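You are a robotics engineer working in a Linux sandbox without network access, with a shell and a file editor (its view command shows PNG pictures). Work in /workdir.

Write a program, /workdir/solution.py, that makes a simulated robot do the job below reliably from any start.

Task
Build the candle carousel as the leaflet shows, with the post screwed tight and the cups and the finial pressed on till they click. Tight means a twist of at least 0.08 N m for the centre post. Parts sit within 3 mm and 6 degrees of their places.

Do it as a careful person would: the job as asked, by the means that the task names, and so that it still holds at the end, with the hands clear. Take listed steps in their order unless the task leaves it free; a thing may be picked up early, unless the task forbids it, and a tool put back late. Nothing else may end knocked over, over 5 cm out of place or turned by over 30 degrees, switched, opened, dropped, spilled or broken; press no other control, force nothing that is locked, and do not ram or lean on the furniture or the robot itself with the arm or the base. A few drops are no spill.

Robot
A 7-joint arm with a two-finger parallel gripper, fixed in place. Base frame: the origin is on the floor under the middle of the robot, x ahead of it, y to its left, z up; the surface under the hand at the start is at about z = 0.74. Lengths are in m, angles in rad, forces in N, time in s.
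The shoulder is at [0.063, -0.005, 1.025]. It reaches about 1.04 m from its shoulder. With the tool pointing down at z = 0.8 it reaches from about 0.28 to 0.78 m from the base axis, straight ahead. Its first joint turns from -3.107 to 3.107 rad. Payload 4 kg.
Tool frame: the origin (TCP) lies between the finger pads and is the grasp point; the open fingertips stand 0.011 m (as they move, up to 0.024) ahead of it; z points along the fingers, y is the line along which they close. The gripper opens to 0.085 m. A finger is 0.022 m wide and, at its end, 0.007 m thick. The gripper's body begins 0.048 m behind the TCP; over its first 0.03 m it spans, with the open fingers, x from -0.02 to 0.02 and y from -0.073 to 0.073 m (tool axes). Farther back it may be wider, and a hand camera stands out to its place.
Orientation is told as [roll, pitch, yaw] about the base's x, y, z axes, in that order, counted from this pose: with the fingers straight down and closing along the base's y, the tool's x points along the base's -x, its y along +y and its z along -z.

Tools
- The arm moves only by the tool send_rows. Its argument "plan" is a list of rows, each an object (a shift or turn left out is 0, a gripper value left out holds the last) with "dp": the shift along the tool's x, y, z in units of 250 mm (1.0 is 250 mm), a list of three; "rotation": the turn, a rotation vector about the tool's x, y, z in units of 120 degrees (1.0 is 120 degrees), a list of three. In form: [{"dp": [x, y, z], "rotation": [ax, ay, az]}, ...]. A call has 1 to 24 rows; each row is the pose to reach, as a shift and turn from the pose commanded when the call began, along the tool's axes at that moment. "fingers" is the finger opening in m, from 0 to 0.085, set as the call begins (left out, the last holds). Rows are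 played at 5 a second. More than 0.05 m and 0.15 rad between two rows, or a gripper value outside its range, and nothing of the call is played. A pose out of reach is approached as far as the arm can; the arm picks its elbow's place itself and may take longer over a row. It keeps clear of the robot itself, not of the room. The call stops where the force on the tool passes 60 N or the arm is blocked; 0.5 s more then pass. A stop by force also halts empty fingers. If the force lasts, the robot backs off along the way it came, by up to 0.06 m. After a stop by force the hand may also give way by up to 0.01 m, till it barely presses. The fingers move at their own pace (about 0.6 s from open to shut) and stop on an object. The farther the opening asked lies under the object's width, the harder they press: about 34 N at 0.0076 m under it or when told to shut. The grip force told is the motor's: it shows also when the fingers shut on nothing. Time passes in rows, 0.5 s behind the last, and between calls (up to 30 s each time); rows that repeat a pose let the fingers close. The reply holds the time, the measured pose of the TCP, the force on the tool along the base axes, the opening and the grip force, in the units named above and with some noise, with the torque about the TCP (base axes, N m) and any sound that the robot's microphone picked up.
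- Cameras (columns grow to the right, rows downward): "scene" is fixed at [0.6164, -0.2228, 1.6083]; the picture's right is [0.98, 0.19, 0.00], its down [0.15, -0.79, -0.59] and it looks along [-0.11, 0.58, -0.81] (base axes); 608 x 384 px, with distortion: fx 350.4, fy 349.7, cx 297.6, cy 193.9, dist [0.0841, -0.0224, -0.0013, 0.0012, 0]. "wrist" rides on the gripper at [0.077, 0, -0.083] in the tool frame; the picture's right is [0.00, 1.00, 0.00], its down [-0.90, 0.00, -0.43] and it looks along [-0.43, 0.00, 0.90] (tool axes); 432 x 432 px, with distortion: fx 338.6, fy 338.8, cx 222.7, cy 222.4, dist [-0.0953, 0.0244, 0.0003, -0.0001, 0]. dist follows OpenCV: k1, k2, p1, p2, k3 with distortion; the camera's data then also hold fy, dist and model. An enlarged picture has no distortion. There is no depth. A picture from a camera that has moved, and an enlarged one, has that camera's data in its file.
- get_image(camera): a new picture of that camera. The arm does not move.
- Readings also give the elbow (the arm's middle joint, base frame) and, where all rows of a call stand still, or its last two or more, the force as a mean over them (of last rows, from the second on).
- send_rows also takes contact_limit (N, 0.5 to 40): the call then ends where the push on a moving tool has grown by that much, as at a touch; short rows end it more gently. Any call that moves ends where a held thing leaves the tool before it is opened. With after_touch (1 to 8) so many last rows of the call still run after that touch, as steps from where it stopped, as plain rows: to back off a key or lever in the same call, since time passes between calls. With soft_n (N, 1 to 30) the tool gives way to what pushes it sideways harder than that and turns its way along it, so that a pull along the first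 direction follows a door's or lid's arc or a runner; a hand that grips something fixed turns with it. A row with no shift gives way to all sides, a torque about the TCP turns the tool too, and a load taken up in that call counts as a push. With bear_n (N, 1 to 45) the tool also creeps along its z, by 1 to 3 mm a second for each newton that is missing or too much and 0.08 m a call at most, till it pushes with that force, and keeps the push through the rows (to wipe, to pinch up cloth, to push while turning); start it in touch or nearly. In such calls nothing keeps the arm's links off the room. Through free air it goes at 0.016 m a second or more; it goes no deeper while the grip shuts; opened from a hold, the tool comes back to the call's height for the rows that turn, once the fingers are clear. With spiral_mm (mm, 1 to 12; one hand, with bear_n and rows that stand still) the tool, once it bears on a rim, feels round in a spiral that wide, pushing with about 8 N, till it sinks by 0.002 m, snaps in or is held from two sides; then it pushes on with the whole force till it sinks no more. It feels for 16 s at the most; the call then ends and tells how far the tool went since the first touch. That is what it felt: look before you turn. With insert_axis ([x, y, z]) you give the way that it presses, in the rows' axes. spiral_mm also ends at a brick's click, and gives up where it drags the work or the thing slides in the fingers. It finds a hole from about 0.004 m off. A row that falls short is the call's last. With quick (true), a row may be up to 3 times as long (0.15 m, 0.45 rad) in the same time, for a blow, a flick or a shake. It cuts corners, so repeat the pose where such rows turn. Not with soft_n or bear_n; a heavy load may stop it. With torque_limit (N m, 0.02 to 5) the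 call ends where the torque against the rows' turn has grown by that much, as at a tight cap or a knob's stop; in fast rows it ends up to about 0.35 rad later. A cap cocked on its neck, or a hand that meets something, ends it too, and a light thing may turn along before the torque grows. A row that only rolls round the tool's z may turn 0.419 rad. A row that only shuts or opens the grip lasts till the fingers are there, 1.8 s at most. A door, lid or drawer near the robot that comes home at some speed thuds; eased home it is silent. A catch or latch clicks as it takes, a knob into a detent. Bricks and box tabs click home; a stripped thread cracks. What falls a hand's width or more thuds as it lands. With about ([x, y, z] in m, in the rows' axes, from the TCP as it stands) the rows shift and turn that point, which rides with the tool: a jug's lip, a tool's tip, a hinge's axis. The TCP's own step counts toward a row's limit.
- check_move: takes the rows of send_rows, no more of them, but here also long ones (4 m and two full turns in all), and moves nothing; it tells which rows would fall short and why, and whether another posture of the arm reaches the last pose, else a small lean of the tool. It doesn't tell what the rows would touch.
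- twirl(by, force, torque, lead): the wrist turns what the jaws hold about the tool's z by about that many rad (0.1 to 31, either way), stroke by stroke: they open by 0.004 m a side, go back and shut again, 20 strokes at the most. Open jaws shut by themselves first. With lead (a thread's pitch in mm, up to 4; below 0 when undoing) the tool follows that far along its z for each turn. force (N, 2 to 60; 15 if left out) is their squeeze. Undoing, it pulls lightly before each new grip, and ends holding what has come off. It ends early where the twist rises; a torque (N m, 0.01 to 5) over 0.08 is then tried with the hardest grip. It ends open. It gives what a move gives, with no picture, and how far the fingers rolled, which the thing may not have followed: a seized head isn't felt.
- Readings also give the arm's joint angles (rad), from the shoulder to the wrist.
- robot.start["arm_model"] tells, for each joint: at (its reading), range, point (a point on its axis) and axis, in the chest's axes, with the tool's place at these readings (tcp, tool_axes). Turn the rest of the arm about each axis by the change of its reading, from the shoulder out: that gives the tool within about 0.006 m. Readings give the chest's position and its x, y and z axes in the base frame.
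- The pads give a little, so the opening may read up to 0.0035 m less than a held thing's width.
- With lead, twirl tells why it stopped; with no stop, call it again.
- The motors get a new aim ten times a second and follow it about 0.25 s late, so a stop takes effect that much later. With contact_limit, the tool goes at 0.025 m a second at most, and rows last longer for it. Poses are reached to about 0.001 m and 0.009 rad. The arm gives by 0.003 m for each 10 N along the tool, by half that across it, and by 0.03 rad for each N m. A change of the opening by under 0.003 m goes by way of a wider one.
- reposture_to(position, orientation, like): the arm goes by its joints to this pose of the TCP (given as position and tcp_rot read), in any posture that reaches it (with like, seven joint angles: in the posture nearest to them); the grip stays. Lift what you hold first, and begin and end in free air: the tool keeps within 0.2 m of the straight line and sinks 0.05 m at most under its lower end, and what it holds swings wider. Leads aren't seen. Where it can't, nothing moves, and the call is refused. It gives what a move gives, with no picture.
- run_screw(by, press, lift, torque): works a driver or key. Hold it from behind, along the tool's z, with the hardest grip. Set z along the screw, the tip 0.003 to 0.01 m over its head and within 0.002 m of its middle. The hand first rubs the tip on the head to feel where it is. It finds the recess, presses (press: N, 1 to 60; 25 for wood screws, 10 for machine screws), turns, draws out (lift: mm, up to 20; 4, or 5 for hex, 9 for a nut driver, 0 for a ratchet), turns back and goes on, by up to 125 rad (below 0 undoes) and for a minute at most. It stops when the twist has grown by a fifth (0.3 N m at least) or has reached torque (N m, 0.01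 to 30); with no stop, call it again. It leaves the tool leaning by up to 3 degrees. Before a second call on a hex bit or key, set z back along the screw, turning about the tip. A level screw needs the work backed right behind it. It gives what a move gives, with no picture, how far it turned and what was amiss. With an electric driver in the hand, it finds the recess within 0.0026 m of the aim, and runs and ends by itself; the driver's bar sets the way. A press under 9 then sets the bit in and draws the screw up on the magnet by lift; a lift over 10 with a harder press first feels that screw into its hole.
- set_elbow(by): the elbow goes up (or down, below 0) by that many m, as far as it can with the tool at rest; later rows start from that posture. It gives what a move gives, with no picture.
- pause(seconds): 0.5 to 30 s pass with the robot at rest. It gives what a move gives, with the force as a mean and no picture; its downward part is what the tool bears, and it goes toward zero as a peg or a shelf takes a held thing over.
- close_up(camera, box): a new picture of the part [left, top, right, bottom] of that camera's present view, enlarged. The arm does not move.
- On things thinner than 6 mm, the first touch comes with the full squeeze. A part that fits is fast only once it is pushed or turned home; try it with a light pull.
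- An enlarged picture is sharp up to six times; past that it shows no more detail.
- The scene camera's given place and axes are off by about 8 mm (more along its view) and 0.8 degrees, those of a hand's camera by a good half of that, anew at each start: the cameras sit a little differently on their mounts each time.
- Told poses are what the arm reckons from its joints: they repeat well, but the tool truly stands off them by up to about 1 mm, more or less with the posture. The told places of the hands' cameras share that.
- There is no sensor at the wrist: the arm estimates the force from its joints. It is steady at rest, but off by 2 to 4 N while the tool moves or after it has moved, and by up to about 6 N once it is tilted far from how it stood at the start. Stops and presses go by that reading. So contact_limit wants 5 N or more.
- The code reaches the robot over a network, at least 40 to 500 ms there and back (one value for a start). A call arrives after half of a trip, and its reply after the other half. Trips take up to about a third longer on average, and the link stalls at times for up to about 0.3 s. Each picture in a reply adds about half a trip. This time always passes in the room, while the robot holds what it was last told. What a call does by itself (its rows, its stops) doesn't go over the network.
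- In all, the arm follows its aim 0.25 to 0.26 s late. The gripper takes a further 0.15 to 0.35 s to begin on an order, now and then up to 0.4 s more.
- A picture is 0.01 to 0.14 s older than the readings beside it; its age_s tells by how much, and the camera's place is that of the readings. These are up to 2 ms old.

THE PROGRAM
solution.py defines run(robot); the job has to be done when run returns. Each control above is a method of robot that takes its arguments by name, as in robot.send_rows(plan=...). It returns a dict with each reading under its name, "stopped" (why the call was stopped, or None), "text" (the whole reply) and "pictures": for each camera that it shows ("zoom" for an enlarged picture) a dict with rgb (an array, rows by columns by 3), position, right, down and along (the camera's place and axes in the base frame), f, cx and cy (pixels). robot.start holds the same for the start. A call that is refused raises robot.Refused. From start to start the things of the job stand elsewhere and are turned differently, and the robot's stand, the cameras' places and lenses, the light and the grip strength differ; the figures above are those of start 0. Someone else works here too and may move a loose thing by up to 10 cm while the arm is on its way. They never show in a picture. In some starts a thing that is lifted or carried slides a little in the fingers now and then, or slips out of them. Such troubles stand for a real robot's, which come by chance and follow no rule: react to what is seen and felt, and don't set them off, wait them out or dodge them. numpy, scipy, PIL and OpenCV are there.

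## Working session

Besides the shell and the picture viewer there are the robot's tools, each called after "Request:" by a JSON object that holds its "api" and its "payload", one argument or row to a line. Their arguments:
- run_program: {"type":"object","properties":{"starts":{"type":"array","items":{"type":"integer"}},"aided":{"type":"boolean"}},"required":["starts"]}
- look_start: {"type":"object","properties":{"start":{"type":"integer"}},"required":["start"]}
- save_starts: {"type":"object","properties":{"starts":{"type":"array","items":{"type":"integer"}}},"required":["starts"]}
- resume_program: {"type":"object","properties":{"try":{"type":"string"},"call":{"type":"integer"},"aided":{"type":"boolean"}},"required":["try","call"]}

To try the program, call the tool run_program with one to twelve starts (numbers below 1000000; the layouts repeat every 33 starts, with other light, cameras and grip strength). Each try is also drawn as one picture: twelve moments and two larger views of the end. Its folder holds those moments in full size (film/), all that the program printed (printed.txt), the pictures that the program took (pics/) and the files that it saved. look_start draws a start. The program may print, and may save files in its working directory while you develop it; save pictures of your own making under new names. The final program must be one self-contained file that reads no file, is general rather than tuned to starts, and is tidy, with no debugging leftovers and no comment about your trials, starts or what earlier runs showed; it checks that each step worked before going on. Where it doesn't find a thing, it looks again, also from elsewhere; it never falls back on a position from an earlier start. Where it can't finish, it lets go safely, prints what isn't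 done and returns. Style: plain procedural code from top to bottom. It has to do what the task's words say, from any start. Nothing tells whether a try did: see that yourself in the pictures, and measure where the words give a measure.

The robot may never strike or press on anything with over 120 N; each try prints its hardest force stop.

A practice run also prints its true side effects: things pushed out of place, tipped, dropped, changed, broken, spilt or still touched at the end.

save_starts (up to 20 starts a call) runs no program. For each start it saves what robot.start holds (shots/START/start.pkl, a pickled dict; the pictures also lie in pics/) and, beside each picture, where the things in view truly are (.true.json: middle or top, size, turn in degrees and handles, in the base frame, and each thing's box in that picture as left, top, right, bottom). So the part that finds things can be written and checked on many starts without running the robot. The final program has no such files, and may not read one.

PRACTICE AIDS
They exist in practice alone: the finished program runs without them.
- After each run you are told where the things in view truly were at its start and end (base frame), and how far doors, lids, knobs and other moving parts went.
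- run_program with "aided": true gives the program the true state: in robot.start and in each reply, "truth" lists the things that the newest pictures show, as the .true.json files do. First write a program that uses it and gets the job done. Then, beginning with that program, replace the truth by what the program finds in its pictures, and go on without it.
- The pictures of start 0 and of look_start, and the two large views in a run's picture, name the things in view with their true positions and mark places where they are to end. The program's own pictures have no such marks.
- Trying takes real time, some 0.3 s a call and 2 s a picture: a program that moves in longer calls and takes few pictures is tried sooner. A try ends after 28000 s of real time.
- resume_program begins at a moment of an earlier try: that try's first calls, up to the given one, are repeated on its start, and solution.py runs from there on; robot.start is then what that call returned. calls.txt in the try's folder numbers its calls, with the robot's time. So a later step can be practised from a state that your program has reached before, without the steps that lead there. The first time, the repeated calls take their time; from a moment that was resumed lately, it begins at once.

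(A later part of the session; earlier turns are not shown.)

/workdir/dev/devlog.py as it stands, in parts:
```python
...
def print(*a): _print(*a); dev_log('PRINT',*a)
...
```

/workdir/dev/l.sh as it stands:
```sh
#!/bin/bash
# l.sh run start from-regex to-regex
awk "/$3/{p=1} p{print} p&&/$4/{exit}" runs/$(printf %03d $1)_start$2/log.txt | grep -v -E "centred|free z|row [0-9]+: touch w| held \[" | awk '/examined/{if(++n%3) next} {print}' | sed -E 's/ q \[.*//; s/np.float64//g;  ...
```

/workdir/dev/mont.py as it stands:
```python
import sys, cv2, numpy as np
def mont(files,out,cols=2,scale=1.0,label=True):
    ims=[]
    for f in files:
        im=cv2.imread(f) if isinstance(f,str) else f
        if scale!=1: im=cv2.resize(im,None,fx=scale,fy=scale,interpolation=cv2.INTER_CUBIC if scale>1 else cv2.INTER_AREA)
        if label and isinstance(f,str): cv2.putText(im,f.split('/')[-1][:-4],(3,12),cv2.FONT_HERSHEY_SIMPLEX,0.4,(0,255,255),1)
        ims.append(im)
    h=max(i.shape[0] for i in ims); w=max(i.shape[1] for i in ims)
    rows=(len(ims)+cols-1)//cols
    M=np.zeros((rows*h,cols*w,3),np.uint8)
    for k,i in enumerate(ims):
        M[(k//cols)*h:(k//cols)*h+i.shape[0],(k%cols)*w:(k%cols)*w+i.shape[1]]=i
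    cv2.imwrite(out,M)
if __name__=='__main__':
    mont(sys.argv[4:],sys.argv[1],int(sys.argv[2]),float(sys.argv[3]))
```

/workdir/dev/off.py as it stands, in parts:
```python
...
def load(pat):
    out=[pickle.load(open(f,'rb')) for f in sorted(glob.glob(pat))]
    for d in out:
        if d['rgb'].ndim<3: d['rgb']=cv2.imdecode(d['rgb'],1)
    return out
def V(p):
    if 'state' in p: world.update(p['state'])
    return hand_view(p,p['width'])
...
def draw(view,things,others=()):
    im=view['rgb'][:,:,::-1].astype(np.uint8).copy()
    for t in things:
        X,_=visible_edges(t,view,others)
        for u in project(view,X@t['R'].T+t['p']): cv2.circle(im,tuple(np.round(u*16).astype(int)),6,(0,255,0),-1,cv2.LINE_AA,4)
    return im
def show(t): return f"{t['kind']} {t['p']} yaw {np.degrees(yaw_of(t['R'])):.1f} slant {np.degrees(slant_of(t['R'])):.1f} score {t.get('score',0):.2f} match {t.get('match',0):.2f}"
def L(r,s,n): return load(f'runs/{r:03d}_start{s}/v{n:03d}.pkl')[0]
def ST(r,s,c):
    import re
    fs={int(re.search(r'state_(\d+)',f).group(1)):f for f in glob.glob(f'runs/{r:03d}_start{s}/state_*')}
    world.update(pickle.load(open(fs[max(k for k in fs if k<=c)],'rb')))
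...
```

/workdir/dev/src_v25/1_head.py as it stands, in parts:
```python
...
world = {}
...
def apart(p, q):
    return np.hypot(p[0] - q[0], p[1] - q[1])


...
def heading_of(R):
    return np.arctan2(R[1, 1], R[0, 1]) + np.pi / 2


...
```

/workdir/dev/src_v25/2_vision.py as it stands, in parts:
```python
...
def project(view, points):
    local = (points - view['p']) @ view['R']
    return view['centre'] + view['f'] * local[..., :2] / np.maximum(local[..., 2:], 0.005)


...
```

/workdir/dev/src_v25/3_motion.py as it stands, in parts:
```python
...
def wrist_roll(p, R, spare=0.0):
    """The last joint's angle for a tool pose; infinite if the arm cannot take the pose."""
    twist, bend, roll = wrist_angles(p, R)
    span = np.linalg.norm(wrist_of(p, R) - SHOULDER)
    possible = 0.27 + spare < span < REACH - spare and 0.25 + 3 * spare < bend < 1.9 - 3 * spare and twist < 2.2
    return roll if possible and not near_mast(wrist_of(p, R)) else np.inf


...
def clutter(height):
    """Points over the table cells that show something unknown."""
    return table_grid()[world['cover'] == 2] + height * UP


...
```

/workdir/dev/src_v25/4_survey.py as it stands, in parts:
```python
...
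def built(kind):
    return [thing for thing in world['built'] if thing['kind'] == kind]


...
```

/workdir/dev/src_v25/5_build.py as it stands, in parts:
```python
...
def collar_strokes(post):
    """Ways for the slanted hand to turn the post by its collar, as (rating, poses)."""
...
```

View /tmp/m.png

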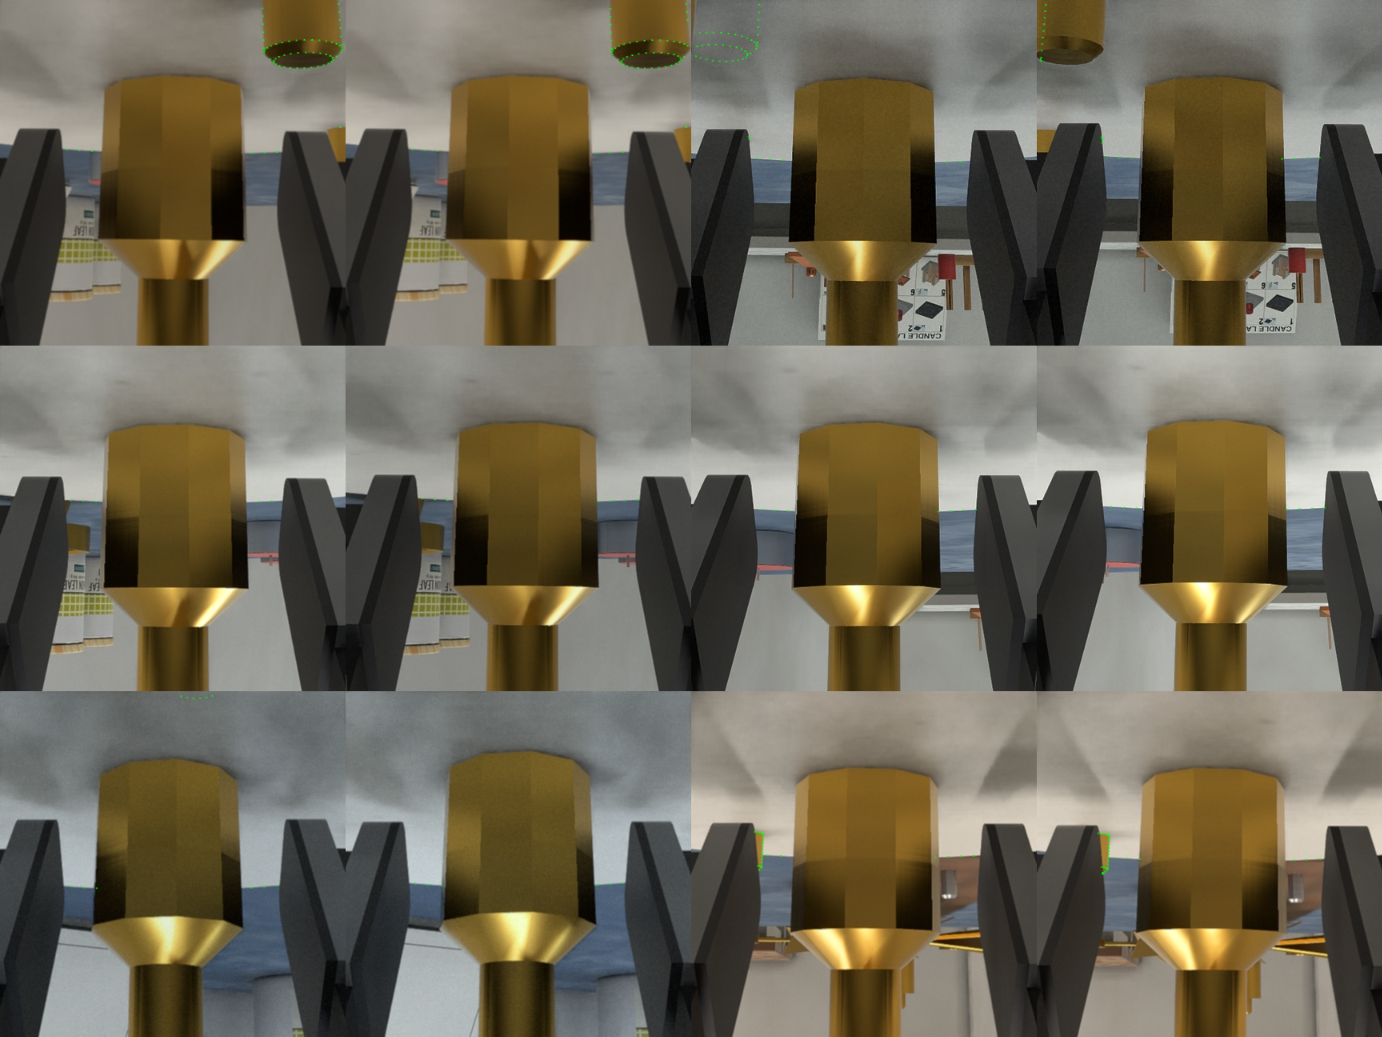

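```bash
cd /workdir && bash dev/l.sh 41 147 "POST" "does not click" | grep -v ">>" | cut -c1-190 | head -40; ls runs/041_start170/state_* | head -3; cat > /tmp/t8.py <<'EOF'
exec(open('dev/off.py').read())
d=None
for f in sorted(glob.glob('runs/041_start170/v*.pkl'))[:40]:
    x=load(f)[0]
    if not any(b['kind']=='post' for b in x['state']['built']): d=x
ST(41,170,66)
world['reading']={'width':0.034,'joint angles':[0.73,0.84,0.11,1.18,-0.08,1.12,-1.0]}
post=built('post')[0]
print(post['p'],[show(t) for t in world['loose']])
c=clutter(0.035); print(len(c), c[apart(c.T,post['p'])<0.2])
for m,poses in collar_strokes(post):
    if m>-0.5: print(round(m,4),round(np.degrees(heading_of(poses[0][1]))),round(np.arcsin(poses[0][1][2,0]),2), [round(wrist_roll(*q),2) for q in poses[::9]])
EOF
python3 /tmp/t8.py
```

```text
c122 POST [('foot', -106.0), ('post', -59.0)]
c125 stroke 0.0255 21.8000 [1.9, 0.6, -4.4] [0.752, 0.958, 0.103, 1.621, -1.049, 1.075, -0.625]
c127 POST [('foot', -115.0), ('post', -68.0)]
c128 STEP cup 0 cpu 53.8215
c128 grip 0.0118 roll -1.6586 tilt 0.0000 0.0450 True [0. 0. 0.04]
c130 v47 wide cup [456. 548.8 739.8] slant 0.0 sc 0.93 m 0.96 |T d [ 1. 0.8 -0.2] tilt 0 moved [ 1.05 -0.06 0.2 ] 0.0deg
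c130 grip 0.0118 roll -1.6561 tilt 0.0000 0.0450 True [0. 0. 0.04]
c132 v48 near cup [455.8 548.7 739.8] slant 0.1 sc 0.93 m 0.99 |T d [ 0.8 0.7 -0.2] tilt 0 moved [-0.12 0.21 0.02] 0.1deg
c136 v49 gripped cup [455.7 548.6 739.7] slant 0.1 sc 0.93 m 0.91 |T d [ 0.7 0.6 -0.3] tilt 0 moved [0.04 0.1 0.1 ] 0.1deg
c137 placing 0.0117 roll -1.8532 tilt -0.0032
c139 v50 in hand cup [260.5 533.5 803.8] slant 0.4 m 0.94 |T d [ 0.6 0.5 -0.2] tilt 0 moved [-0.26 -0.01 0.24] 0.2deg
c139 v50 locked cup [260.7 533.3 804.1] slant 0.3 m 0.94 |T d [0.7 0.3 0.1] tilt 0 moved [ 0.02 -0.01 0.02] 0.1deg
c140 v51 seat foot [279.2 480.4 740.4] slant 0.0 m 0.62 |T d [0.2 0.4 0.4] tilt 0 moved [ 0.39 -0.07 -0.04] 0.0deg
c140 placing 0.0117 roll -1.8580 tilt -0.0032
c142 v52 in hand cup [261.4 533.3 770.3] slant 0.2 m 0.95 |T d [ 0.4 0.2 -0.7] tilt 0 moved [-0.29 -0.04 4.14] 0.2deg
c142 v52 locked cup [261.6 533.1 770.5] slant 0.2 m 0.94 |T d [ 0.6 0.1 -0.5] tilt 0 moved [ 0.02 -0.04 3.9 ] 0.1deg
c142 SLID cup [-0. -0.02 3.9 ] [ 0.06 0.08 -0. ]
c143 v53 seat foot [279. 480.6 740.3] slant 0.0 m 0.76 |T d [-0. 0.6 0.3] tilt 0 moved [-0.29 -0.07 -0.02] 0.0deg
c143 placing 0.0143 roll -1.8666 tilt -0.0045
c146 lowered: gap 9.0316 off [ 0.29 -0.57] F [0.4, -1.1, 2.9]
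c146 PRINT retry cup
c147 placing 0.0144 roll -1.8666 tilt -0.0045
c149 v54 in hand cup [261.1 533.5 803.7] slant 0.2 m 0.93 |T d [ 0.2 0.5 -0.3] tilt 0 moved [-0.31 0.02 0.24] 0.3deg
c149 v54 locked cup [261.4 533.3 804. ] slant 0.1 m 0.93 |T d [ 0.4 0.3 -0. ] tilt 0 moved [ 0. 0.02 -0.01] 0.0deg
c150 v55 seat foot [279. 480.3 740.3] slant 0.0 m 0.63 |T d [-0. 0.3 0.3] tilt 0 moved [ 0.19 0.26 -0.01] 0.0deg
c150 placing 0.0140 roll -1.8765 tilt -0.0045
c152 v56 in hand cup [262.3 533.8 773.9] slant 0.1 m 0.95 |T d [ 0.3 0.8 -0.1] tilt 0 moved [-0.31 0.02 0.24] 0.3deg
c152 v56 locked cup [262.5 533.6 774.2] slant 0.2 m 0.94 |T d [0.5 0.7 0.2] tilt 0 moved [-0. 0.03 -0.01] 0.1deg
c153 v57 seat foot [279.1 480.6 740.3] slant 0.0 m 0.74 |T d [0.1 0.6 0.3] tilt 0 moved [-0.11 -0.29 -0.02] 0.0deg
c153 placing 0.0143 roll -1.8825 tilt -0.0045
c155 lowered: gap 8.9748 off [-0.38 0.39] F [-0.6, 0.1, 3.6]
c163 thumb [ 0.62 1.34 -0.14] [0.4, -0.5, 1.8] False
c165 PRINT Trying again: the cup does not click
runs/041_start170/state_134.pkl
runs/041_start170/state_159.pkl
runs/041_start170/state_184.pkl
[0.5288 0.3762 0.7569] ['fan [0.8323 0.1547 0.7606] yaw 111.4 slant 0.1 score 0.50 match 0.81', 'cup [0.1909 0.3749 0.74  ] yaw 0.0 slant 0.0 score 0.96 match 0.77', 'cup [0.4236 0.4925 0.74  ] yaw -0.0 slant 0.0 score 0.94 match 0.76', 'tealight [0.3189 0.2158 0.74  ] yaw 0.0 slant 0.0 score 0.98 match 1.00', 'tealight [0.3862 0.2774 0.74  ] yaw -0.0 slant 0.0 score 0.90 match 1.00', 'tealight [0.1941 0.5603 0.74  ] yaw 0.0 slant 0.0 score 0.84 match 1.00', 'drop [0.494  0.1817 0.746 ] yaw -0.0 slant 0.0 score 0.65 match 0.90', 'drop [0.4613 0.2144 0.746 ] yaw 0.0 slant 0.0 score 0.67 match 0.74', 'finial [0.6993 0.0766 0.74  ] yaw 0.0 slant 0.0 score 0.60 match 1.00', 'cup [0.2919 0.4668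 0.74  ] yaw -0.0 slant 0.0 score 0.95 match 0.76', 'drop [0.5335 0.1638 0.746 ] yaw 0.0 slant 0.0 score 0.64 match 1.00']
9899 [[0.5   0.18  0.775]
 [0.51  0.18  0.775]
 [0.52  0.18  0.775]
 [0.53  0.18  0.775]
 [0.48  0.19  0.775]
 [0.49  0.19  0.775]
 [0.5   0.19  0.775]
 [0.51  0.19  0.775]
 [0.52  0.19  0.775]
 [0.47  0.2   0.775]
 [0.48  0.2   0.775]
 [0.49  0.2   0.775]
 [0.5   0.2   0.775]
 [0.51  0.2   0.775]
 [0.47  0.21  0.775]
 [0.48  0.21  0.775]
 [0.49  0.21  0.775]
 [0.5   0.21  0.775]
 [0.45  0.22  0.775]
 [0.47  0.22  0.775]
 [0.48  0.22  0.775]
 [0.49  0.22  0.775]
 [0.46  0.23  0.775]
 [0.47  0.23  0.775]
 [0.48  0.23  0.775]
 [0.66  0.23  0.775]
 [0.66  0.24  0.775]
 [0.67  0.24  0.775]
 [0.67  0.25  0.775]
 [0.68  0.25  0.775]
 [0.69  0.26  0.775]
 [0.69  0.27  0.775]
 [0.7   0.28  0.775]
 [0.7   0.29  0.775]
 [0.5   0.31  0.775]
 [0.51  0.31  0.775]
 [0.52  0.31  0.775]
 [0.53  0.31  0.775]
 [0.54  0.31  0.775]
 [0.55  0.31  0.775]
 [0.48  0.32  0.775]
 [0.49  0.32  0.775]
 [0.5   0.32  0.775]
 [0.51  0.32  0.775]
 [0.52  0.32  0.775]
 [0.53  0.32  0.775]
 [0.54  0.32  0.775]
 [0.55  0.32  0.775]
 [0.56  0.32  0.775]
 [0.57  0.32  0.775]
 [0.47  0.33  0.775]
 [0.48  0.33  0.775]
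 [0.49  0.33  0.775]
 [0.5   0.33  0.775]
 [0.51  0.33  0.775]
 [0.52  0.33  0.775]
 [0.53  0.33  0.775]
 [0.54  0.33  0.775]
 [0.55  0.33  0.775]
 [0.56  0.33  0.775]
 [0.57  0.33  0.775]
 [0.58  0.33  0.775]
 [0.46  0.34  0.775]
 [0.47  0.34  0.775]
 [0.48  0.34  0.775]
 [0.49  0.34  0.775]
 [0.5   0.34  0.775]
 [0.51  0.34  0.775]
 [0.52  0.34  0.775]
 [0.53  0.34  0.775]
 [0.54  0.34  0.775]
 [0.55  0.34  0.775]
 [0.56  0.34  0.775]
 [0.57  0.34  0.775]
 [0.58  0.34  0.775]
 [0.59  0.34  0.775]
 [0.46  0.35  0.775]
 [0.47  0.35  0.775]
 [0.48  0.35  0.775]
 [0.49  0.35  0.775]
 [0.5   0.35  0.775]
 [0.51  0.35  0.775]
 [0.52  0.35  0.775]
 [0.53  0.35  0.775]
 [0.54  0.35  0.775]
 [0.55  0.35  0.775]
 [0.56  0.35  0.775]
 [0.57  0.35  0.775]
 [0.58  0.35  0.775]
 [0.59  0.35  0.775]
 [0.6   0.35  0.775]
 [0.45  0.36  0.775]
 [0.46  0.36  0.775]
 [0.47  0.36  0.775]
 [0.48  0.36  0.775]
 [0.49  0.36  0.775]
 [0.5   0.36  0.775]
 [0.51  0.36  0.775]
 [0.52  0.36  0.775]
 [0.53  0.36  0.775]
 [0.54  0.36  0.775]
 [0.55  0.36  0.775]
 [0.56  0.36  0.775]
 [0.57  0.36  0.775]
 [0.58  0.36  0.775]
 [0.59  0.36  0.775]
 [0.6   0.36  0.775]
 [0.45  0.37  0.775]
 [0.46  0.37  0.775]
 [0.47  0.37  0.775]
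 [0.48  0.37  0.775]
 [0.49  0.37  0.775]
 [0.5   0.37  0.775]
 [0.51  0.37  0.775]
 [0.52  0.37  0.775]
 [0.53  0.37  0.775]
 [0.54  0.37  0.775]
 [0.55  0.37  0.775]
 [0.56  0.37  0.775]
 [0.57  0.37  0.775]
 [0.58  0.37  0.775]
 [0.59  0.37  0.775]
 [0.6   0.37  0.775]
 [0.61  0.37  0.775]
 [0.45  0.38  0.775]
 [0.46  0.38  0.775]
 [0.47  0.38  0.775]
 [0.48  0.38  0.775]
 [0.49  0.38  0.775]
 [0.5   0.38  0.775]
 [0.51  0.38  0.775]
 [0.52  0.38  0.775]
 [0.53  0.38  0.775]
 [0.54  0.38  0.775]
 [0.55  0.38  0.775]
 [0.56  0.38  0.775]
 [0.57  0.38  0.775]
 [0.58  0.38  0.775]
 [0.59  0.38  0.775]
 [0.6   0.38  0.775]
 [0.61  0.38  0.775]
 [0.45  0.39  0.775]
 [0.46  0.39  0.775]
 [0.47  0.39  0.775]
 [0.48  0.39  0.775]
 [0.49  0.39  0.775]
 [0.5   0.39  0.775]
 [0.51  0.39  0.775]
 [0.52  0.39  0.775]
 [0.53  0.39  0.775]
 [0.54  0.39  0.775]
 [0.55  0.39  0.775]
 [0.56  0.39  0.775]
 [0.57  0.39  0.775]
 [0.58  0.39  0.775]
 [0.59  0.39  0.775]
 [0.6   0.39  0.775]
 [0.61  0.39  0.775]
 [0.45  0.4   0.775]
 [0.46  0.4   0.775]
 [0.47  0.4   0.775]
 [0.48  0.4   0.775]
 [0.49  0.4   0.775]
 [0.5   0.4   0.775]
 [0.51  0.4   0.775]
 [0.52  0.4   0.775]
 [0.53  0.4   0.775]
 [0.54  0.4   0.775]
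 [0.55  0.4   0.775]
 [0.56  0.4   0.775]
 [0.57  0.4   0.775]
 [0.58  0.4   0.775]
 [0.59  0.4   0.775]
 [0.6   0.4   0.775]
 [0.61  0.4   0.775]
 [0.46  0.41  0.775]
 [0.47  0.41  0.775]
 [0.48  0.41  0.775]
 [0.49  0.41  0.775]
 [0.5   0.41  0.775]
 [0.51  0.41  0.775]
 [0.52  0.41  0.775]
 [0.53  0.41  0.775]
 [0.54  0.41  0.775]
 [0.55  0.41  0.775]
 [0.56  0.41  0.775]
 [0.57  0.41  0.775]
 [0.58  0.41  0.775]
 [0.59  0.41  0.775]
 [0.6   0.41  0.775]
 [0.61  0.41  0.775]
 [0.47  0.42  0.775]
 [0.48  0.42  0.775]
 [0.49  0.42  0.775]
 [0.5   0.42  0.775]
 [0.51  0.42  0.775]
 [0.52  0.42  0.775]
 [0.53  0.42  0.775]
 [0.54  0.42  0.775]
 [0.55  0.42  0.775]
 [0.56  0.42  0.775]
 [0.57  0.42  0.775]
 [0.58  0.42  0.775]
 [0.59  0.42  0.775]
 [0.6   0.42  0.775]
 [0.61  0.42  0.775]
 [0.47  0.43  0.775]
 [0.48  0.43  0.775]
 [0.49  0.43  0.775]
 [0.5   0.43  0.775]
 [0.51  0.43  0.775]
 [0.52  0.43  0.775]
 [0.53  0.43  0.775]
 [0.54  0.43  0.775]
 [0.55  0.43  0.775]
 [0.56  0.43  0.775]
 [0.57  0.43  0.775]
 [0.58  0.43  0.775]
 [0.59  0.43  0.775]
 [0.6   0.43  0.775]
 [0.48  0.44  0.775]
 [0.49  0.44  0.775]
 [0.5   0.44  0.775]
 [0.51  0.44  0.775]
 [0.52  0.44  0.775]
 [0.53  0.44  0.775]
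 [0.54  0.44  0.775]
 [0.55  0.44  0.775]
 [0.56  0.44  0.775]
 [0.57  0.44  0.775]
 [0.58  0.44  0.775]
 [0.59  0.44  0.775]
 [0.6   0.44  0.775]
 [0.5   0.45  0.775]
 [0.51  0.45  0.775]
 [0.52  0.45  0.775]
 [0.53  0.45  0.775]
 [0.54  0.45  0.775]
 [0.55  0.45  0.775]
 [0.56  0.45  0.775]
 [0.57  0.45  0.775]
 [0.58  0.45  0.775]
 [0.59  0.45  0.775]
 [0.52  0.46  0.775]
 [0.53  0.46  0.775]
 [0.54  0.46  0.775]
 [0.55  0.46  0.775]
 [0.56  0.46  0.775]
 [0.57  0.46  0.775]
 [0.58  0.52  0.775]
 [0.57  0.53  0.775]
 [0.58  0.53  0.775]
 [0.57  0.54  0.775]
 [0.56  0.55  0.775]
 [0.55  0.56  0.775]
 [0.54  0.57  0.775]]
-0.1027 150 -0.8 [np.float64(0.84), np.float64(0.88)]
-0.1028 165 -0.8 [np.float64(0.74), np.float64(0.87)]
-0.1027 180 -0.8 [np.float64(0.54), np.float64(0.82)]
-0.1015 -75 -0.8 [np.float64(-0.83), np.float64(-0.57)]
-0.1013 -60 -0.8 [np.float64(-0.88), np.float64(-0.76)]
-0.1011 -45 -0.8 [np.float64(-0.88), np.float64(-0.85)]
-0.1027 150 -0.68 [np.float64(0.98), np.float64(0.92)]
-0.1028 165 -0.68 [np.float64(0.95), np.float64(0.96)]
-0.1028 180 -0.68 [np.float64(0.83), np.float64(0.97)]
-0.1027 195 -0.68 [np.float64(0.57), np.float64(0.92)]
-0.1019 270 -0.68 [np.float64(-0.93), np.float64(-0.61)]
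-0.1017 -75 -0.68 [np.float64(-0.98), np.float64(-0.85)]
-0.1014 -60 -0.68 [np.float64(-0.96), np.float64(-0.95)]
-0.1012 -45 -0.68 [np.float64(-0.91), np.float64(-0.98)]
```

```bash
cd /workdir && cat dev/src/3_motion.py | sed -n 1,279p
```

```text
# ---------------------------------------------------------------- moving

class Mishap(Exception):
    """A step went wrong and has to be tried anew."""


class BadGrip(Mishap):
    """The held part has to be put back and taken anew."""


def note(reading):
    """Takes in a reply. The commanded pose is not told, so it is tracked from the measured one."""
    p = reading['position'] - world['reading error']
    R = Rotation.from_euler('xyz', reading['tcp_rot']).as_matrix() @ FINGERS_DOWN
    aim, axes = world.get('aim', (p, R))
    drift, twist = p - aim, turn_vector(R @ axes.T)
    drift *= np.where(np.abs(drift) > 0.0012, 1, 0.25)
    twist *= 1 if np.linalg.norm(twist) > 0.014 else 0.25
    world.update(reading=reading, p=p, R=R, aim=(aim + drift, turn(twist) @ axes))
    if any(sound in str(reading.get('heard')) for sound in ('snap', 'click')):
        world['fast'] = True
    dev_reading(reading)  #D
    return reading


def play(poses, **options):
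    """Sends poses as rows, with more between them where need be; notices when a held part is gone."""
    poses = [row for a, b in zip([world['aim']] + poses, poses) for row in straight(a, b, 0.049)]
    for first in range(0, len(poses), 24):
        rows = poses[first:first + 24]
        start, axes = world['aim']
        plan = [{'dp': ((p - start) @ axes / 0.25).tolist(), 'rotation': (turn_vector(axes.T @ R) / THIRD).tolist()}
                for p, R in rows]
        reading = world['robot'].send_rows(plan=plan, **options)
        world['aim'] = rows[-1]
        note(reading)
        if world['held'] and (reading['width'] < world['held']['width'] - 0.005 or 'left the tool' in reading['text']):
            lose_part()
        if reading['stopped'] or not reached(*rows[-1], 0.004, 0.02):
            break
    return reading


def reached(p, R, distance, angle):
    return np.linalg.norm(world['p'] - p) < distance and np.linalg.norm(turn_vector(R.T @ world['R'])) < angle


def lose_part():
    kind = world['held']['kind']
    world['held'] = None
    raise Mishap(f'the {kind} slipped out of the fingers')


def straight(start, end, step):
    """The poses after the first on the straight way from one pose to another."""
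    way, twist = end[0] - start[0], turn_vector(end[1] @ start[1].T)
    count = int(max(np.linalg.norm(way) / step, np.linalg.norm(twist) / 0.14)) + 1
    return [(start[0] + way * s, turn(twist * s) @ start[1]) for s in np.arange(1, count + 1) / count]


def move(p, R, step=0.03, **options):
    return play(straight(world['aim'], (p, R), step) + [(p, R)], **options)


def shift(by, step=0.02, **options):
    p, R = world['aim']
    return move(p + by, R, max(step, np.linalg.norm(by) / 22), **options)


def lift(height, step=0.015, **options):
    p, R = world['aim']
    rows = thinned([leaned(at, R, at) for at in np.linspace(p, p + height * UP, 60)], step)
    return play(rows + rows[-1:], **options)


def set_fingers(opening):
    return play([world['aim']], fingers=opening)['width']


def centre_over(target, point=np.zeros(3)):
    """Brings a point that rides with the tool over a target, as well as the arm's steps allow."""
    for _ in range(3):
        error = (target - world['p'] - world['R'] @ point) * (1, 1, 0)
        if np.abs(error).max() < 0.00062:
            break
        shift(0.75 * error)
    dev_log('  centred', (target - world['p'] - world['R'] @ point)[:2] * 1e3)  #D


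def lined_up(p, R):
    """Whether a pose lies about straight over or under the tool, and is turned like it."""
    return reached(np.r_[p[:2], world['p'][2]], R, 0.02, 0.1)


def wrist_of(p, R):
    return p - HAND_LENGTH * R[:, 2]


def forearm_to(wrist):
    """The forearm's direction with the elbow up."""
    span = np.linalg.norm(wrist - SHOULDER)
    bend = np.arccos(np.clip((span ** 2 + FOREARM ** 2 - UPPER_ARM ** 2) / (2 * span * FOREARM), -1, 1))
    return turn(bend * level(bearing(wrist) + np.pi / 2)) @ unit(wrist - SHOULDER)


def near_mast(wrist):
    """Whether the forearm comes too near the housing on top of the robot's mast."""
    offsets = wrist - np.linspace(0, FOREARM, 12)[:, None] * forearm_to(wrist) - MAST_HEAD
    return np.linalg.norm(np.minimum(offsets, (np.inf, np.inf, 0)), axis=1).min() < 0.153


def wrist_angles(p, R):
    """The forearm's twist, the wrist's bend and the hand's roll for a tool pose with the elbow up."""
    wrist = wrist_of(p, R)
    forearm = forearm_to(wrist)
    hinge = unit(np.cross(forearm, R[:, 2]))
    twist, bend = np.arccos(np.clip([hinge @ level(bearing(wrist) + np.pi / 2), forearm @ R[:, 2]], -1, 1))
    return twist, bend, np.arctan2(hinge @ R[:, 0], -hinge @ R[:, 1])


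def wrist_roll(p, R, spare=0.0):
    """The last joint's angle for a tool pose; infinite if the arm cannot take the pose."""
    twist, bend, roll = wrist_angles(p, R)
    span = np.linalg.norm(wrist_of(p, R) - SHOULDER)
    possible = 0.27 + spare < span < REACH - spare and 0.25 + 3 * spare < bend < 1.9 - 3 * spare and twist < 2.2
    return roll if possible and not near_mast(wrist_of(p, R)) else np.inf


def raise_elbow():
    """Brings the elbow back up if it has wandered out to one side."""
    aside = level(bearing(wrist_of(world['p'], world['R'])) + np.pi / 2)
    if abs((world['reading']['elbow'] - SHOULDER) @ aside) > 0.1:
        dev_log('ELBOW', (world['reading']['elbow'] - SHOULDER) @ aside, np.array(world['reading']['joint angles']), world['p'] * 1e3)  #D
        note(world['robot'].set_elbow(by=0.3))
        dev_log('ELBOW now', (world['reading']['elbow'] - SHOULDER) @ aside, np.array(world['reading']['joint angles']), world['p'] * 1e3)  #D


def right_posture():
    """Takes the arm to its usual posture if the wrist or the shoulder is flipped over."""
    joints = world['reading']['joint angles']
    if joints[5] > 0 and abs(joints[2]) < 1.3:
        return
    lift(max(TABLE + 0.36 - world['p'][2], 0.01), 0.03)
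    angle = min(float(bearing(world['p'])), 1.1)
    for radius, height in ((0.42, 0.1), (0.5, 0.2), (0.35, 0.25), (0.55, 0.08)):
        try:
            note(world['robot'].reposture_to(position=(SHOULDER + radius * level(angle) + height * UP).tolist(),
                                             orientation=[0, 0, wrap(angle + np.pi)],
                                             like=[angle, 0.3, 0, 1.4, 0, 1.4, 0]))
            dev_log('PRINT reposture', np.array(joints), np.array(world['reading']['joint angles']))  #D
            return
        except world['robot'].Refused as refusal:
            print(f'Trying another posture: {refusal}')


def leaned(p, R, pivot):
    """The pose, leaned about a pivot till it is within the arm's span and the wrist's bend, and clear of the mast."""
    outward = level(bearing(p))
    for _ in range(110):
        wrist = wrist_of(p, R)
        span = np.linalg.norm(wrist - SHOULDER)
        if span > REACH or forearm_to(wrist) @ R[:, 2] < np.cos(1.95):
            toward = -outward
        elif span < 0.265 or (wrist - SHOULDER) @ outward < 0.18:
            toward = outward
        elif near_mast(wrist):
            toward = level(0)
        else:
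            break
        step = turn(0.01 * np.cross(UP, toward))
        p, R = pivot + step @ (p - pivot), step @ R
    return p, R


def carried(held, p, R):
    """A part, given in the tool's frame, as it stands in the room."""
    return dict(held, p=p + R @ held['p'], R=R @ held['R'])


def in_hand(thing, p, R):
    return dict(thing, p=(thing['p'] - p) @ R, R=R.T @ thing['R'])


def all_but(thing):
    return [other for other in world['built'] + world['loose'] if other is not thing]


def obstacles(without=None):
    """Points on everything that is known to stand on the table."""
    points = [surface(thing) for thing in all_but(without)] + [np.zeros((0, 3))]
    return np.vstack(points + ([leaflet_face(40, 26)] if world['leaflet'] else []))


def clutter(height):
    """Points over the table cells that show something unknown."""
    return table_grid()[world['cover'] == 2] + height * UP


def box_distance(points, boxes):
    outside = np.maximum(np.maximum(boxes[:, None, 0] - points, points - boxes[:, None, 1]), 0)
    return np.sqrt((outside ** 2).sum(2).min(initial=1.0))


def clearance(p, R, opening, points, held=None):
    """The least distance of some points from the hand and the part in it."""
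    local = (points - p) @ R
    local[:, 1] = np.abs(local[:, 1])
    local = local[(np.abs(local - (0.02, 0, -0.16)) < (0.12, 0.11, 0.22)).all(1)]
    radial = np.c_[np.hypot(local[:, 0], local[:, 1]), local[:, 2]]
    room = min(box_distance(local, hand_boxes(opening)), box_distance(radial, WRIST_DRUMS))
    if held:
        part, size = carried(held, p, R), PARTS[held['kind']]
        local = (points - part['p']) @ part['R']
        radial = np.c_[np.hypot(local[:, 0], local[:, 1]), local[:, 2]]
        room = min(room, box_distance(radial, np.array([[(0, 0), (size['radius'], size['height'])]])))
    return room


def thinned(poses, step=0.044):
    """As few of the poses, after the first, as the limits of a row allow."""
    rows = [poses[0]]
    for pose, (p, R) in zip(poses[1:], poses[2:]):
        if np.linalg.norm(p - rows[-1][0]) > step or np.trace(R @ rows[-1][1].T) < 1 + 2 * np.cos(0.135):
            rows.append(pose)
    return rows[1:] + poses[-1:]


def arc(p, R):
    """Poses from here round the robot to a goal, turning the way that keeps the last joint in range.

    Where the wrist would flip over, the fingers are turned straight down for the middle of the way.
    """
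    start, axes = world['aim']
    rolls = world['reading']['joint angles'][6], np.nan_to_num(wrist_roll(p, R), posinf=0)
    first, last = [bearing(at) + roll + wrap(heading_of(pose) - bearing(at) - roll)
                   for at, pose, roll in zip((start, p), (axes, R), rolls)]
    rest = turn_vector(axes.T @ turn(UP * (first - last)) @ R)
    ends = np.array([(apart(at, SHOULDER), bearing(at), at[2]) for at in (start, p)])
    shares = np.linspace(0, 1, 300)
    way = [(SHOULDER * (1, 1, 0) + radius * level(angle) + z * UP,
            turn(UP * (last - first) * s) @ axes @ turn(rest * s))
           for s, (radius, angle, z) in zip(shares, np.linspace(*ends, len(shares)))]
    if max(wrist_angles(*pose)[0] for pose in way[::3]) < 2.3:
        return way
    dev_log('  righted way')  #D
    return [(at, turn(min(1, 5 * s, 5 - 5 * s) * turn_vector(shortest_turn(pose[:, 2], -UP))) @ pose)
            for s, (at, pose) in zip(shares, way)]


def travel(p, R, **options):
    """Goes to a pose by the lowest way that keeps clear of everything."""
    way = arc(p, R)
    points = np.vstack([obstacles(), clutter(0.035 if world['held'] else 0.11)])
    opening = max(world['reading']['width'], options.get('fingers', 0))
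    for floor in min(way[0][0][2], p[2]) + np.arange(0, 0.4, 0.02):
        over = [(at + max(floor - at[2], 0) * UP, axes) for at, axes in way]
        rows = thinned([leaned(at, axes, at) for at, axes in over])
        if all(clearance(*pose, opening, points, world['held']) > 0.022 for pose in over[:1] + rows):
            break
    up, down = [thinned([leaned(at, a[1], at) for at in np.linspace(a[0], b[0], 60)], 0.035)
                if a[0][2] != b[0][2] else [] for a, b in ((way[0], over[0]), (over[-1], way[-1]))]
    if any(clearance(*pose, options.get('fingers', opening), obstacles()) == 0 for pose in down):
        raise Mishap('there is no room for the hand')
    reading = play(up + rows + down + [leaned(p, R, p)], **options)
    if reading['stopped'] or not reached(*leaned(p, R, p), 0.02, 0.2):
        raise Mishap('the arm did not get where it was sent')
    raise_elbow()


def viewpoint(point, heading, tilt, distance):
    """A tool pose from which the hand camera sees a point clear of the fingers."""
    R = hand_axes(heading, tilt)
    p = point - R @ (LENS + distance * unit(LENS_AXES @ (0, -0.15, 1)))
    points = np.vstack([obstacles(), clutter(0.11)])
    while clearance(*leaned(p, R, point), WIDE_OPEN, points) < 0.025:
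        p = p + 0.02 * unit(p + R @ LENS - point)
    return leaned(p, R, point)
```

```bash
cd /workdir && sed -n 26,94p dev/src/4_survey.py; sed -n 140,170p dev/src/4_survey.py; grep -v ">>" runs/041_start170/log.txt | head -60 | cut -c1-200
```

```text
def note_cover(views):
    cover = cover_of(table_grid(), views)
    world['cover'][cover > 0] = cover[cover > 0]


def table_bearings():
    """The range of bearings in which the scene camera shows table within reach."""
    grid = table_grid().reshape(-1, 3)
    view = make_view(world['first pictures']['scene'])
    grid = grid[lookup(view['colours']['table'], project(view, grid)) & (np.abs(apart(grid.T, SHOULDER) - 0.6) < 0.2)]
    return np.minimum(np.percentile(bearing(grid.T), (14, 86)), 1.28) if len(grid) > 500 else (-0.7, 1.28)


def missing():
    kinds = [thing['kind'] for thing in all_but(None) + held_part()]
    return [kind for kind, part in PARTS.items() for _ in range(part['count'] - kinds.count(kind))]


def go_and_look(pose, *ball):
    travel(*pose, **({} if world['held'] else {'fingers': WIDE_OPEN}))
    return look(*ball)


def views_round(point, radius, distance):
    """Pictures of a place from three sides, each taken only when it is asked for."""
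    side = np.sign(world['reading']['joint angles'][6] + 1e-6)
    for roll in (1.9, 0, -1.9):
        yield go_and_look(viewpoint(point, bearing(point) + side * roll, -0.1, distance), point, radius)


def survey():
    """Looks over the table for the loose parts, from more places as long as one is missing."""
    low, high = table_bearings()
    views = []
    for radius, height, tilt, wider, count in ((0.5, 0.41, 0.55, 0, 3), (0.4, 0.36, 0.3, 0.3, 4),
                                               (0.58, 0.36, 0.65, 0.15, 5)):
        fresh = [view for foot in built('foot') if wider for view in views_round(foot['p'], 0.2, height)]
        angles = np.linspace(low - wider, high + wider, count)
        for angle in angles[::1 if bearing(world['p']) < angles.mean() else -1]:
            p = SHOULDER * (1, 1, 0) + radius * level(angle) + (TABLE + height) * UP
            fresh.append(go_and_look((p, hand_axes(angle, tilt))))
        views += fresh
        world['leaflet'] = find_leaflet(views) or world['leaflet']
        find_more(views, 0 if wider else 1.4)
        note_cover(views)
        dev_survey(fresh, low, high)  #D
        if not missing():
            break


def examine(thing):
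    """Measures from three sides how a part lies, and what stands close round it."""
    size = size_of(thing['kind'])
    views = list(views_round(middle_of(thing), size + 0.04, 0.18 + size))
    fit = locate(thing, views)
    dev_show('examined', views, [fit] * 3, thing)  #D
    doubtful = fit['kind'] == 'tealight' and merit_of(fit) < 1.4 and floor_of(fit) > TABLE + 0.004
    if fit['match'] < 0.45 or fit['score'] < 0.4 or doubtful and not over_foot(fit):
        world['empty spots'].append(thing['p'])
        raise Mishap(f'the {thing["kind"]} is not where it was')
    thing.update(fit)
    x, y = np.mgrid[-0.08:0.08:0.003, -0.08:0.08:0.003] + middle_of(thing)[:2, None, None]
    grid = np.dstack([x, y, np.full_like(x, TABLE)])
    covered = cv2.morphologyEx((cover_of(grid, views) == 2).astype(np.uint8), cv2.MORPH_OPEN, np.ones((3, 3)))
    thing['beside'] = grid[covered > 0]
    note_cover(views)



def calibrate():
    """Looks at the foot from all sides to learn how the hand camera sits on its mount."""
    if 'foot' in missing():
        raise Mishap('the foot is not to be seen')
    foot = next(thing for thing in world['loose'] if thing['kind'] == 'foot')
    side = np.sign(world['reading']['joint angles'][6] + 1e-6)
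    views, fits = [], []
    for roll, tilt, distance in ((0, 0.6, 0.3), (1.1, -0.1, 0.22), (2.3, 0.1, 0.32), (-0.3, -0.15, 0.2),
                                 (-1.2, 0.1, 0.32), (-2.3, 0, 0.21)):
        pose = viewpoint(foot['p'], bearing(foot['p']) + side * roll, tilt, distance)
        view = go_and_look(pose, middle_of(foot), 0.105)
        guess = slide_onto(foot, view, colour_evidence('foot', view, []), 70)
        if guess['score'] < 0.3 or apart(guess['p'], foot['p']) > 0.03:
            raise Mishap('the foot is not where it was')
        views.append(view)
        fits.append(dict(guess, R=turn(UP * peg_yaw(guess, view))))
    for reach in (0.008, 0.003, 0.003):
        fits = [refine(fit, [view], [0.01, 0.01, 0.01, 0.01, 0.01, 0.1], reach=reach, others=all_but(foot))
                for fit, view in zip(fits, views)]
        fit, misfit = solve_lens(views, fits)
        fits = [fit] * len(views)
        dev_log('lens', world['lens error'] * 1e3, 'misfit', misfit, dev_thing(fit))  #D
    if misfit > 8:
        world['lens error'] = np.zeros(6)
        raise Mishap('the views of the foot disagree')
    blueness = [view['colours']['blueness'][view['colours']['white'] & (silhouette(fit, view) > 0)] for view in views]
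    world.update(loose=all_but(foot), built=[dict(fit, slot=0, blueness=np.median(np.concatenate(blueness)))])


[14 c9] survey 0.0463 1.2800 leaflet (array([0.61, 0.5 , 0.74]), np.float64(0.767944870877505)) missing ['foot', 'cup', 'drop']
[14 c9]     fan [832.3 154.7 760.6] yaw 111.4 slant 0.1 sc 0.50 m 0.81 |T d [18.3 22.6 -0.4] yaw -39.0 tilt 0
[14 c9]     post [708.7 242.7 752. ] yaw -0.0 slant 0.2 sc 0.81 m 0.81 |T d [6.9 2.7 0. ] yaw -39.0 tilt 0
[14 c9]     cup [190.9 374.9 740. ] yaw 0.0 slant 0.0 sc 0.96 m 0.77 |T d [-4.1 -0.1  0. ] yaw 82.0 tilt 0
[14 c9]     cup [423.6 492.5 740. ] yaw -0.0 slant 0.0 sc 0.94 m 0.76 |T d [0.6 3.5 0. ] yaw -80.0 tilt 0
[14 c9]     tealight [318.9 215.8 740. ] yaw 0.0 slant 0.0 sc 0.98 m 1.00 |T d [-8.1  0.8  0. ] yaw -119.0 tilt 0
[14 c9]     tealight [386.2 277.4 740. ] yaw -0.0 slant 0.0 sc 0.90 m 1.00 |T d [-5.8  3.4  0. ] yaw 138.0 tilt 0
[14 c9]     tealight [194.1 560.3 740. ] yaw 0.0 slant 0.0 sc 0.84 m 1.00 |T d [-4.9  4.3  0. ] yaw -43.0 tilt 0
[14 c9]     drop [494.  181.7 746. ] yaw -0.0 slant 0.0 sc 0.65 m 0.90 |T d [-1.   0.6  0.5] yaw -46.0 tilt 0
[14 c9]     drop [461.3 214.4 746. ] yaw 0.0 slant 0.0 sc 0.67 m 0.74 |T d [-2.7  0.4  0.5] yaw -46.0 tilt 0
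[14 c9]     finial [699.3  76.6 740. ] yaw 0.0 slant 0.0 sc 0.60 m 1.00 |T d [ 6.3 -4.4  0. ] yaw -81.0 tilt 0
[26 c17] survey 0.0463 1.2800 leaflet (array([0.61, 0.5 , 0.74]), np.float64(0.767944870877505)) missing ['foot']
[26 c17]     fan [832.3 154.7 760.6] yaw 111.4 slant 0.1 sc 0.50 m 0.81 |T d [18.3 22.6 -0.4] yaw -39.0 tilt 0
[26 c17]     post [708.7 242.7 752. ] yaw -0.0 slant 0.2 sc 0.81 m 0.81 |T d [6.9 2.7 0. ] yaw -39.0 tilt 0
[26 c17]     cup [190.9 374.9 740. ] yaw 0.0 slant 0.0 sc 0.96 m 0.77 |T d [-4.1 -0.1  0. ] yaw 82.0 tilt 0
[26 c17]     cup [423.6 492.5 740. ] yaw -0.0 slant 0.0 sc 0.94 m 0.76 |T d [0.6 3.5 0. ] yaw -80.0 tilt 0
[26 c17]     tealight [318.9 215.8 740. ] yaw 0.0 slant 0.0 sc 0.98 m 1.00 |T d [-8.1  0.8  0. ] yaw -119.0 tilt 0
[26 c17]     tealight [386.2 277.4 740. ] yaw -0.0 slant 0.0 sc 0.90 m 1.00 |T d [-5.8  3.4  0. ] yaw 138.0 tilt 0
[26 c17]     tealight [194.1 560.3 740. ] yaw 0.0 slant 0.0 sc 0.84 m 1.00 |T d [-4.9  4.3  0. ] yaw -43.0 tilt 0
[26 c17]     drop [494.  181.7 746. ] yaw -0.0 slant 0.0 sc 0.65 m 0.90 |T d [-1.   0.6  0.5] yaw -46.0 tilt 0
[26 c17]     drop [461.3 214.4 746. ] yaw 0.0 slant 0.0 sc 0.67 m 0.74 |T d [-2.7  0.4  0.5] yaw -46.0 tilt 0
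[26 c17]     finial [699.3  76.6 740. ] yaw 0.0 slant 0.0 sc 0.60 m 1.00 |T d [ 6.3 -4.4  0. ] yaw -81.0 tilt 0
[26 c17]     cup [291.9 466.8 740. ] yaw -0.0 slant 0.0 sc 0.95 m 0.76 |T d [-1.1  9.8  0. ] yaw 144.0 tilt 0
[26 c17]     drop [533.5 163.8 746. ] yaw 0.0 slant 0.0 sc 0.64 m 1.00 |T d [ 6.5 15.8 -0.5] yaw -46.0 tilt 2
[39 c27] survey 0.0463 1.2800 leaflet (array([0.61, 0.49, 0.74]), np.float64(0.767944870877505)) missing []
[39 c27]     fan [832.3 154.7 760.6] yaw 111.4 slant 0.1 sc 0.50 m 0.81 |T d [18.3 22.6 -0.4] yaw -39.0 tilt 0
[39 c27]     post [708.7 242.7 752. ] yaw -0.0 slant 0.2 sc 0.81 m 0.81 |T d [6.9 2.7 0. ] yaw -39.0 tilt 0
[39 c27]     cup [190.9 374.9 740. ] yaw 0.0 slant 0.0 sc 0.96 m 0.77 |T d [-4.1 -0.1  0. ] yaw 82.0 tilt 0
[39 c27]     cup [423.6 492.5 740. ] yaw -0.0 slant 0.0 sc 0.94 m 0.76 |T d [0.6 3.5 0. ] yaw -80.0 tilt 0
[39 c27]     tealight [318.9 215.8 740. ] yaw 0.0 slant 0.0 sc 0.98 m 1.00 |T d [-8.1  0.8  0. ] yaw -119.0 tilt 0
[39 c27]     tealight [386.2 277.4 740. ] yaw -0.0 slant 0.0 sc 0.90 m 1.00 |T d [-5.8  3.4  0. ] yaw 138.0 tilt 0
[39 c27]     tealight [194.1 560.3 740. ] yaw 0.0 slant 0.0 sc 0.84 m 1.00 |T d [-4.9  4.3  0. ] yaw -43.0 tilt 0
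[39 c27]     drop [494.  181.7 746. ] yaw -0.0 slant 0.0 sc 0.65 m 0.90 |T d [-1.   0.6  0.5] yaw -46.0 tilt 0
[39 c27]     drop [461.3 214.4 746. ] yaw 0.0 slant 0.0 sc 0.67 m 0.74 |T d [-2.7  0.4  0.5] yaw -46.0 tilt 0
[39 c27]     finial [699.3  76.6 740. ] yaw 0.0 slant 0.0 sc 0.60 m 1.00 |T d [ 6.3 -4.4  0. ] yaw -81.0 tilt 0
[39 c27]     cup [291.9 466.8 740. ] yaw -0.0 slant 0.0 sc 0.95 m 0.76 |T d [-1.1  9.8  0. ] yaw 144.0 tilt 0
[39 c27]     drop [533.5 163.8 746. ] yaw 0.0 slant 0.0 sc 0.64 m 1.00 |T d [ 6.5 15.8 -0.5] yaw -46.0 tilt 2
[39 c27]     foot [531.9 376.7 740.1] yaw 61.5 slant 0.2 sc 0.47 m 0.50 |T d [2.9 1.7 0.1] yaw -38.0 tilt 0
[62 c39] lens [  3.69  -7.42  14.03 -28.92  -6.47  13.77] misfit 75.9167 foot [528.7 377.5 740.7] yaw 44.4 slant 0.0 sc 0.00 m 0.00 |T d [-0.3  2.5  0.7] yaw -38.0 tilt 0
[62 c39] lens [  2.15  -2.96  15.49 -15.74   3.34  -2.29] misfit 8.1079 foot [528.8 376.7 741.1] yaw 45.0 slant 0.0 sc 0.00 m 0.00 |T d [-0.2  1.7  1.1] yaw -38.0 tilt 0
[62 c39] lens [ 1.78  1.59 16.48 -0.24  4.13  1.86] misfit 3.2964 foot [528.9 376.4 740.9] yaw 44.8 slant 0.0 sc 0.00 m 0.00 |T d [-0.1  1.4  0.9] yaw -38.0 tilt 0
[62 c39] STEP post 0 cpu 16.4718 q [ 0.83  0.83  0.34  1.09 -0.26  1.25 -2.14]
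[62 c39]   grip 0.0088 roll -1.5508 tilt 0.1500 0.0120 True [0.   0.   0.04]
[70 c41]   v18 wide post [702.8 241.7 752. ] yaw -0.0 slant 0.2 sc 0.82 m 0.93 |T d [ 0.9  1.4 -0. ] yaw -39.0 tilt 0 moved [-1.78  5.68  0.08] 0.3deg
[70 c41]   grip 0.0151 roll -1.4609 tilt 0.0000 0.0120 True [0.   0.   0.04]
[74 c44]   v19 near post [703.1 241.6 752. ] yaw -0.0 slant 0.4 sc 0.82 m 0.98 |T d [ 1.1  1.1 -0. ] yaw -39.0 tilt 0 moved [ 0.19 -0.18  0.  ] 0.2deg
[74 c44]   free z -1.1424 post
[76 c46]   centred [-0.11  0.44]
[81 c49]   v20 gripped post [703.3 241.1 752. ] yaw 0.0 slant 0.4 sc 0.82 m 0.87 |T d [ 0.5  0.8 -0. ] yaw -39.0 tilt 0 moved [0.55 0.07 0.01] 0.2deg
[81 c49]   held [  0.5    0.19 105.54] [ 0. -0. -1.]
[83 c50]   placing 0.0151 roll -1.7854 tilt 0.0022
[85 c52]   v21 in hand post [528.3 377.3 807.6] yaw 0.0 slant 0.4 sc 0.00 m 0.95 |T d [ 0.2  1.8 -2.4] yaw -39.0 tilt 0 moved [-0.49 -0.12  1.82] 0.7deg
[85 c52]   v21 locked post [528.5 376.9 809.3] yaw -0.0 slant 0.4 sc 0.00 m 0.89 |T d [ 0.7  0.6 -0.7] yaw -39.0 tilt 0 moved [-0.06 -0.1   0.09] 0.0deg
[85 c53]   v22 seat foot [529.1 376.4 740.9] yaw 44.1 slant 0.0 sc 0.00 m 0.75 |T d [0.1 1.4 0.9] yaw -38.0 tilt 0 moved [ 0.09 -0.11 -0.  ] 0.0deg
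[85 c53]   placing 0.0151 roll -1.7961 tilt 0.0022
[88 c55]   v23 in hand post [528.9 376.4 777.3] yaw -1.0 slant 0.9 sc 0.00 m 0.95 |T d [-0.4  1.4 -2.7] yaw -40.0 tilt 1 moved [-0.46 -0.12  1.78] 0.7deg
[88 c55]   v23 locked post [529.1 376.  779. ] yaw -1.0 slant 0.1 sc 0.00 m 0.91 |T d [ 0.1  0.2 -1. ] yaw -40.0 tilt 1 moved [-0.06 -0.12  0.09] 0.0deg
[88 c56]   v24 seat foot [528.8 376.2 740.9] yaw 44.3 slant 0.0 sc 0.00 m 0.74 |T d [-0.2  1.2  0.9] yaw -38.0 tilt 0 moved [0.01 0.34 0.05] 0.0deg
[88 c56]   placing 0.0151 roll -1.7927 tilt 0.0022
[90 c57]   centred [0.2  0.26]
```

```bash
cd /workdir && cat > /tmp/t9.py <<'EOF'
exec(open('dev/off.py').read())
ims=[];ms=[]
for n in (1,4,12,13,14,15,16,17):
    v=V(L(41,170,n)); im=draw(v,[]); c=v['colours']
    m=np.dstack([c['table']*160+c['white']*255,c['pale']*128+c['white']*127,c['grey']*128+c['white']*127]).clip(0,255).astype(np.uint8)
    ims.append(im); ms.append(m)
    u=project(v,np.array([[0.529+0.03,0.375,0.755],[0.529,0.375+0.035,0.755],[0.42,0.37,0.74]])).astype(int).clip(4,425)
    print(n,[v['rgb'][b-3:b+4,a-3:a+4].mean((0,1)).round() for a,b in u])
cv2.imwrite('/tmp/m.png',cv2.resize(np.vstack([np.hstack(ims[:4]),np.hstack(ms[:4]),np.hstack(ims[4:]),np.hstack(ms[4:])]),None,fx=.7,fy=.7))
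EOF
python3 /tmp/t9.py
```

```text
1 [array([248., 247., 239.], dtype=float32), array([247., 246., 238.], dtype=float32), array([ 93., 109., 130.], dtype=float32)]
4 [array([247., 246., 236.], dtype=float32), array([247., 246., 237.], dtype=float32), array([102., 119., 139.], dtype=float32)]
12 [array([254., 253., 244.], dtype=float32), array([254., 252., 243.], dtype=float32), array([ 94., 113., 134.], dtype=float32)]
13 [array([229., 227., 218.], dtype=float32), array([236., 235., 226.], dtype=float32), array([ 82.,  97., 116.], dtype=float32)]
14 [array([209., 207., 198.], dtype=float32), array([204., 202., 193.], dtype=float32), array([ 75.,  88., 103.], dtype=float32)]
15 [array([195., 193., 184.], dtype=float32), array([209., 208., 198.], dtype=float32), array([ 81.,  97., 117.], dtype=float32)]
16 [array([200., 199., 189.], dtype=float32), array([221., 219., 211.], dtype=float32), array([ 81.,  97., 116.], dtype=float32)]
17 [array([210., 208., 198.], dtype=float32), array([203., 201., 192.], dtype=float32), array([ 75.,  90., 107.], dtype=float32)]
```

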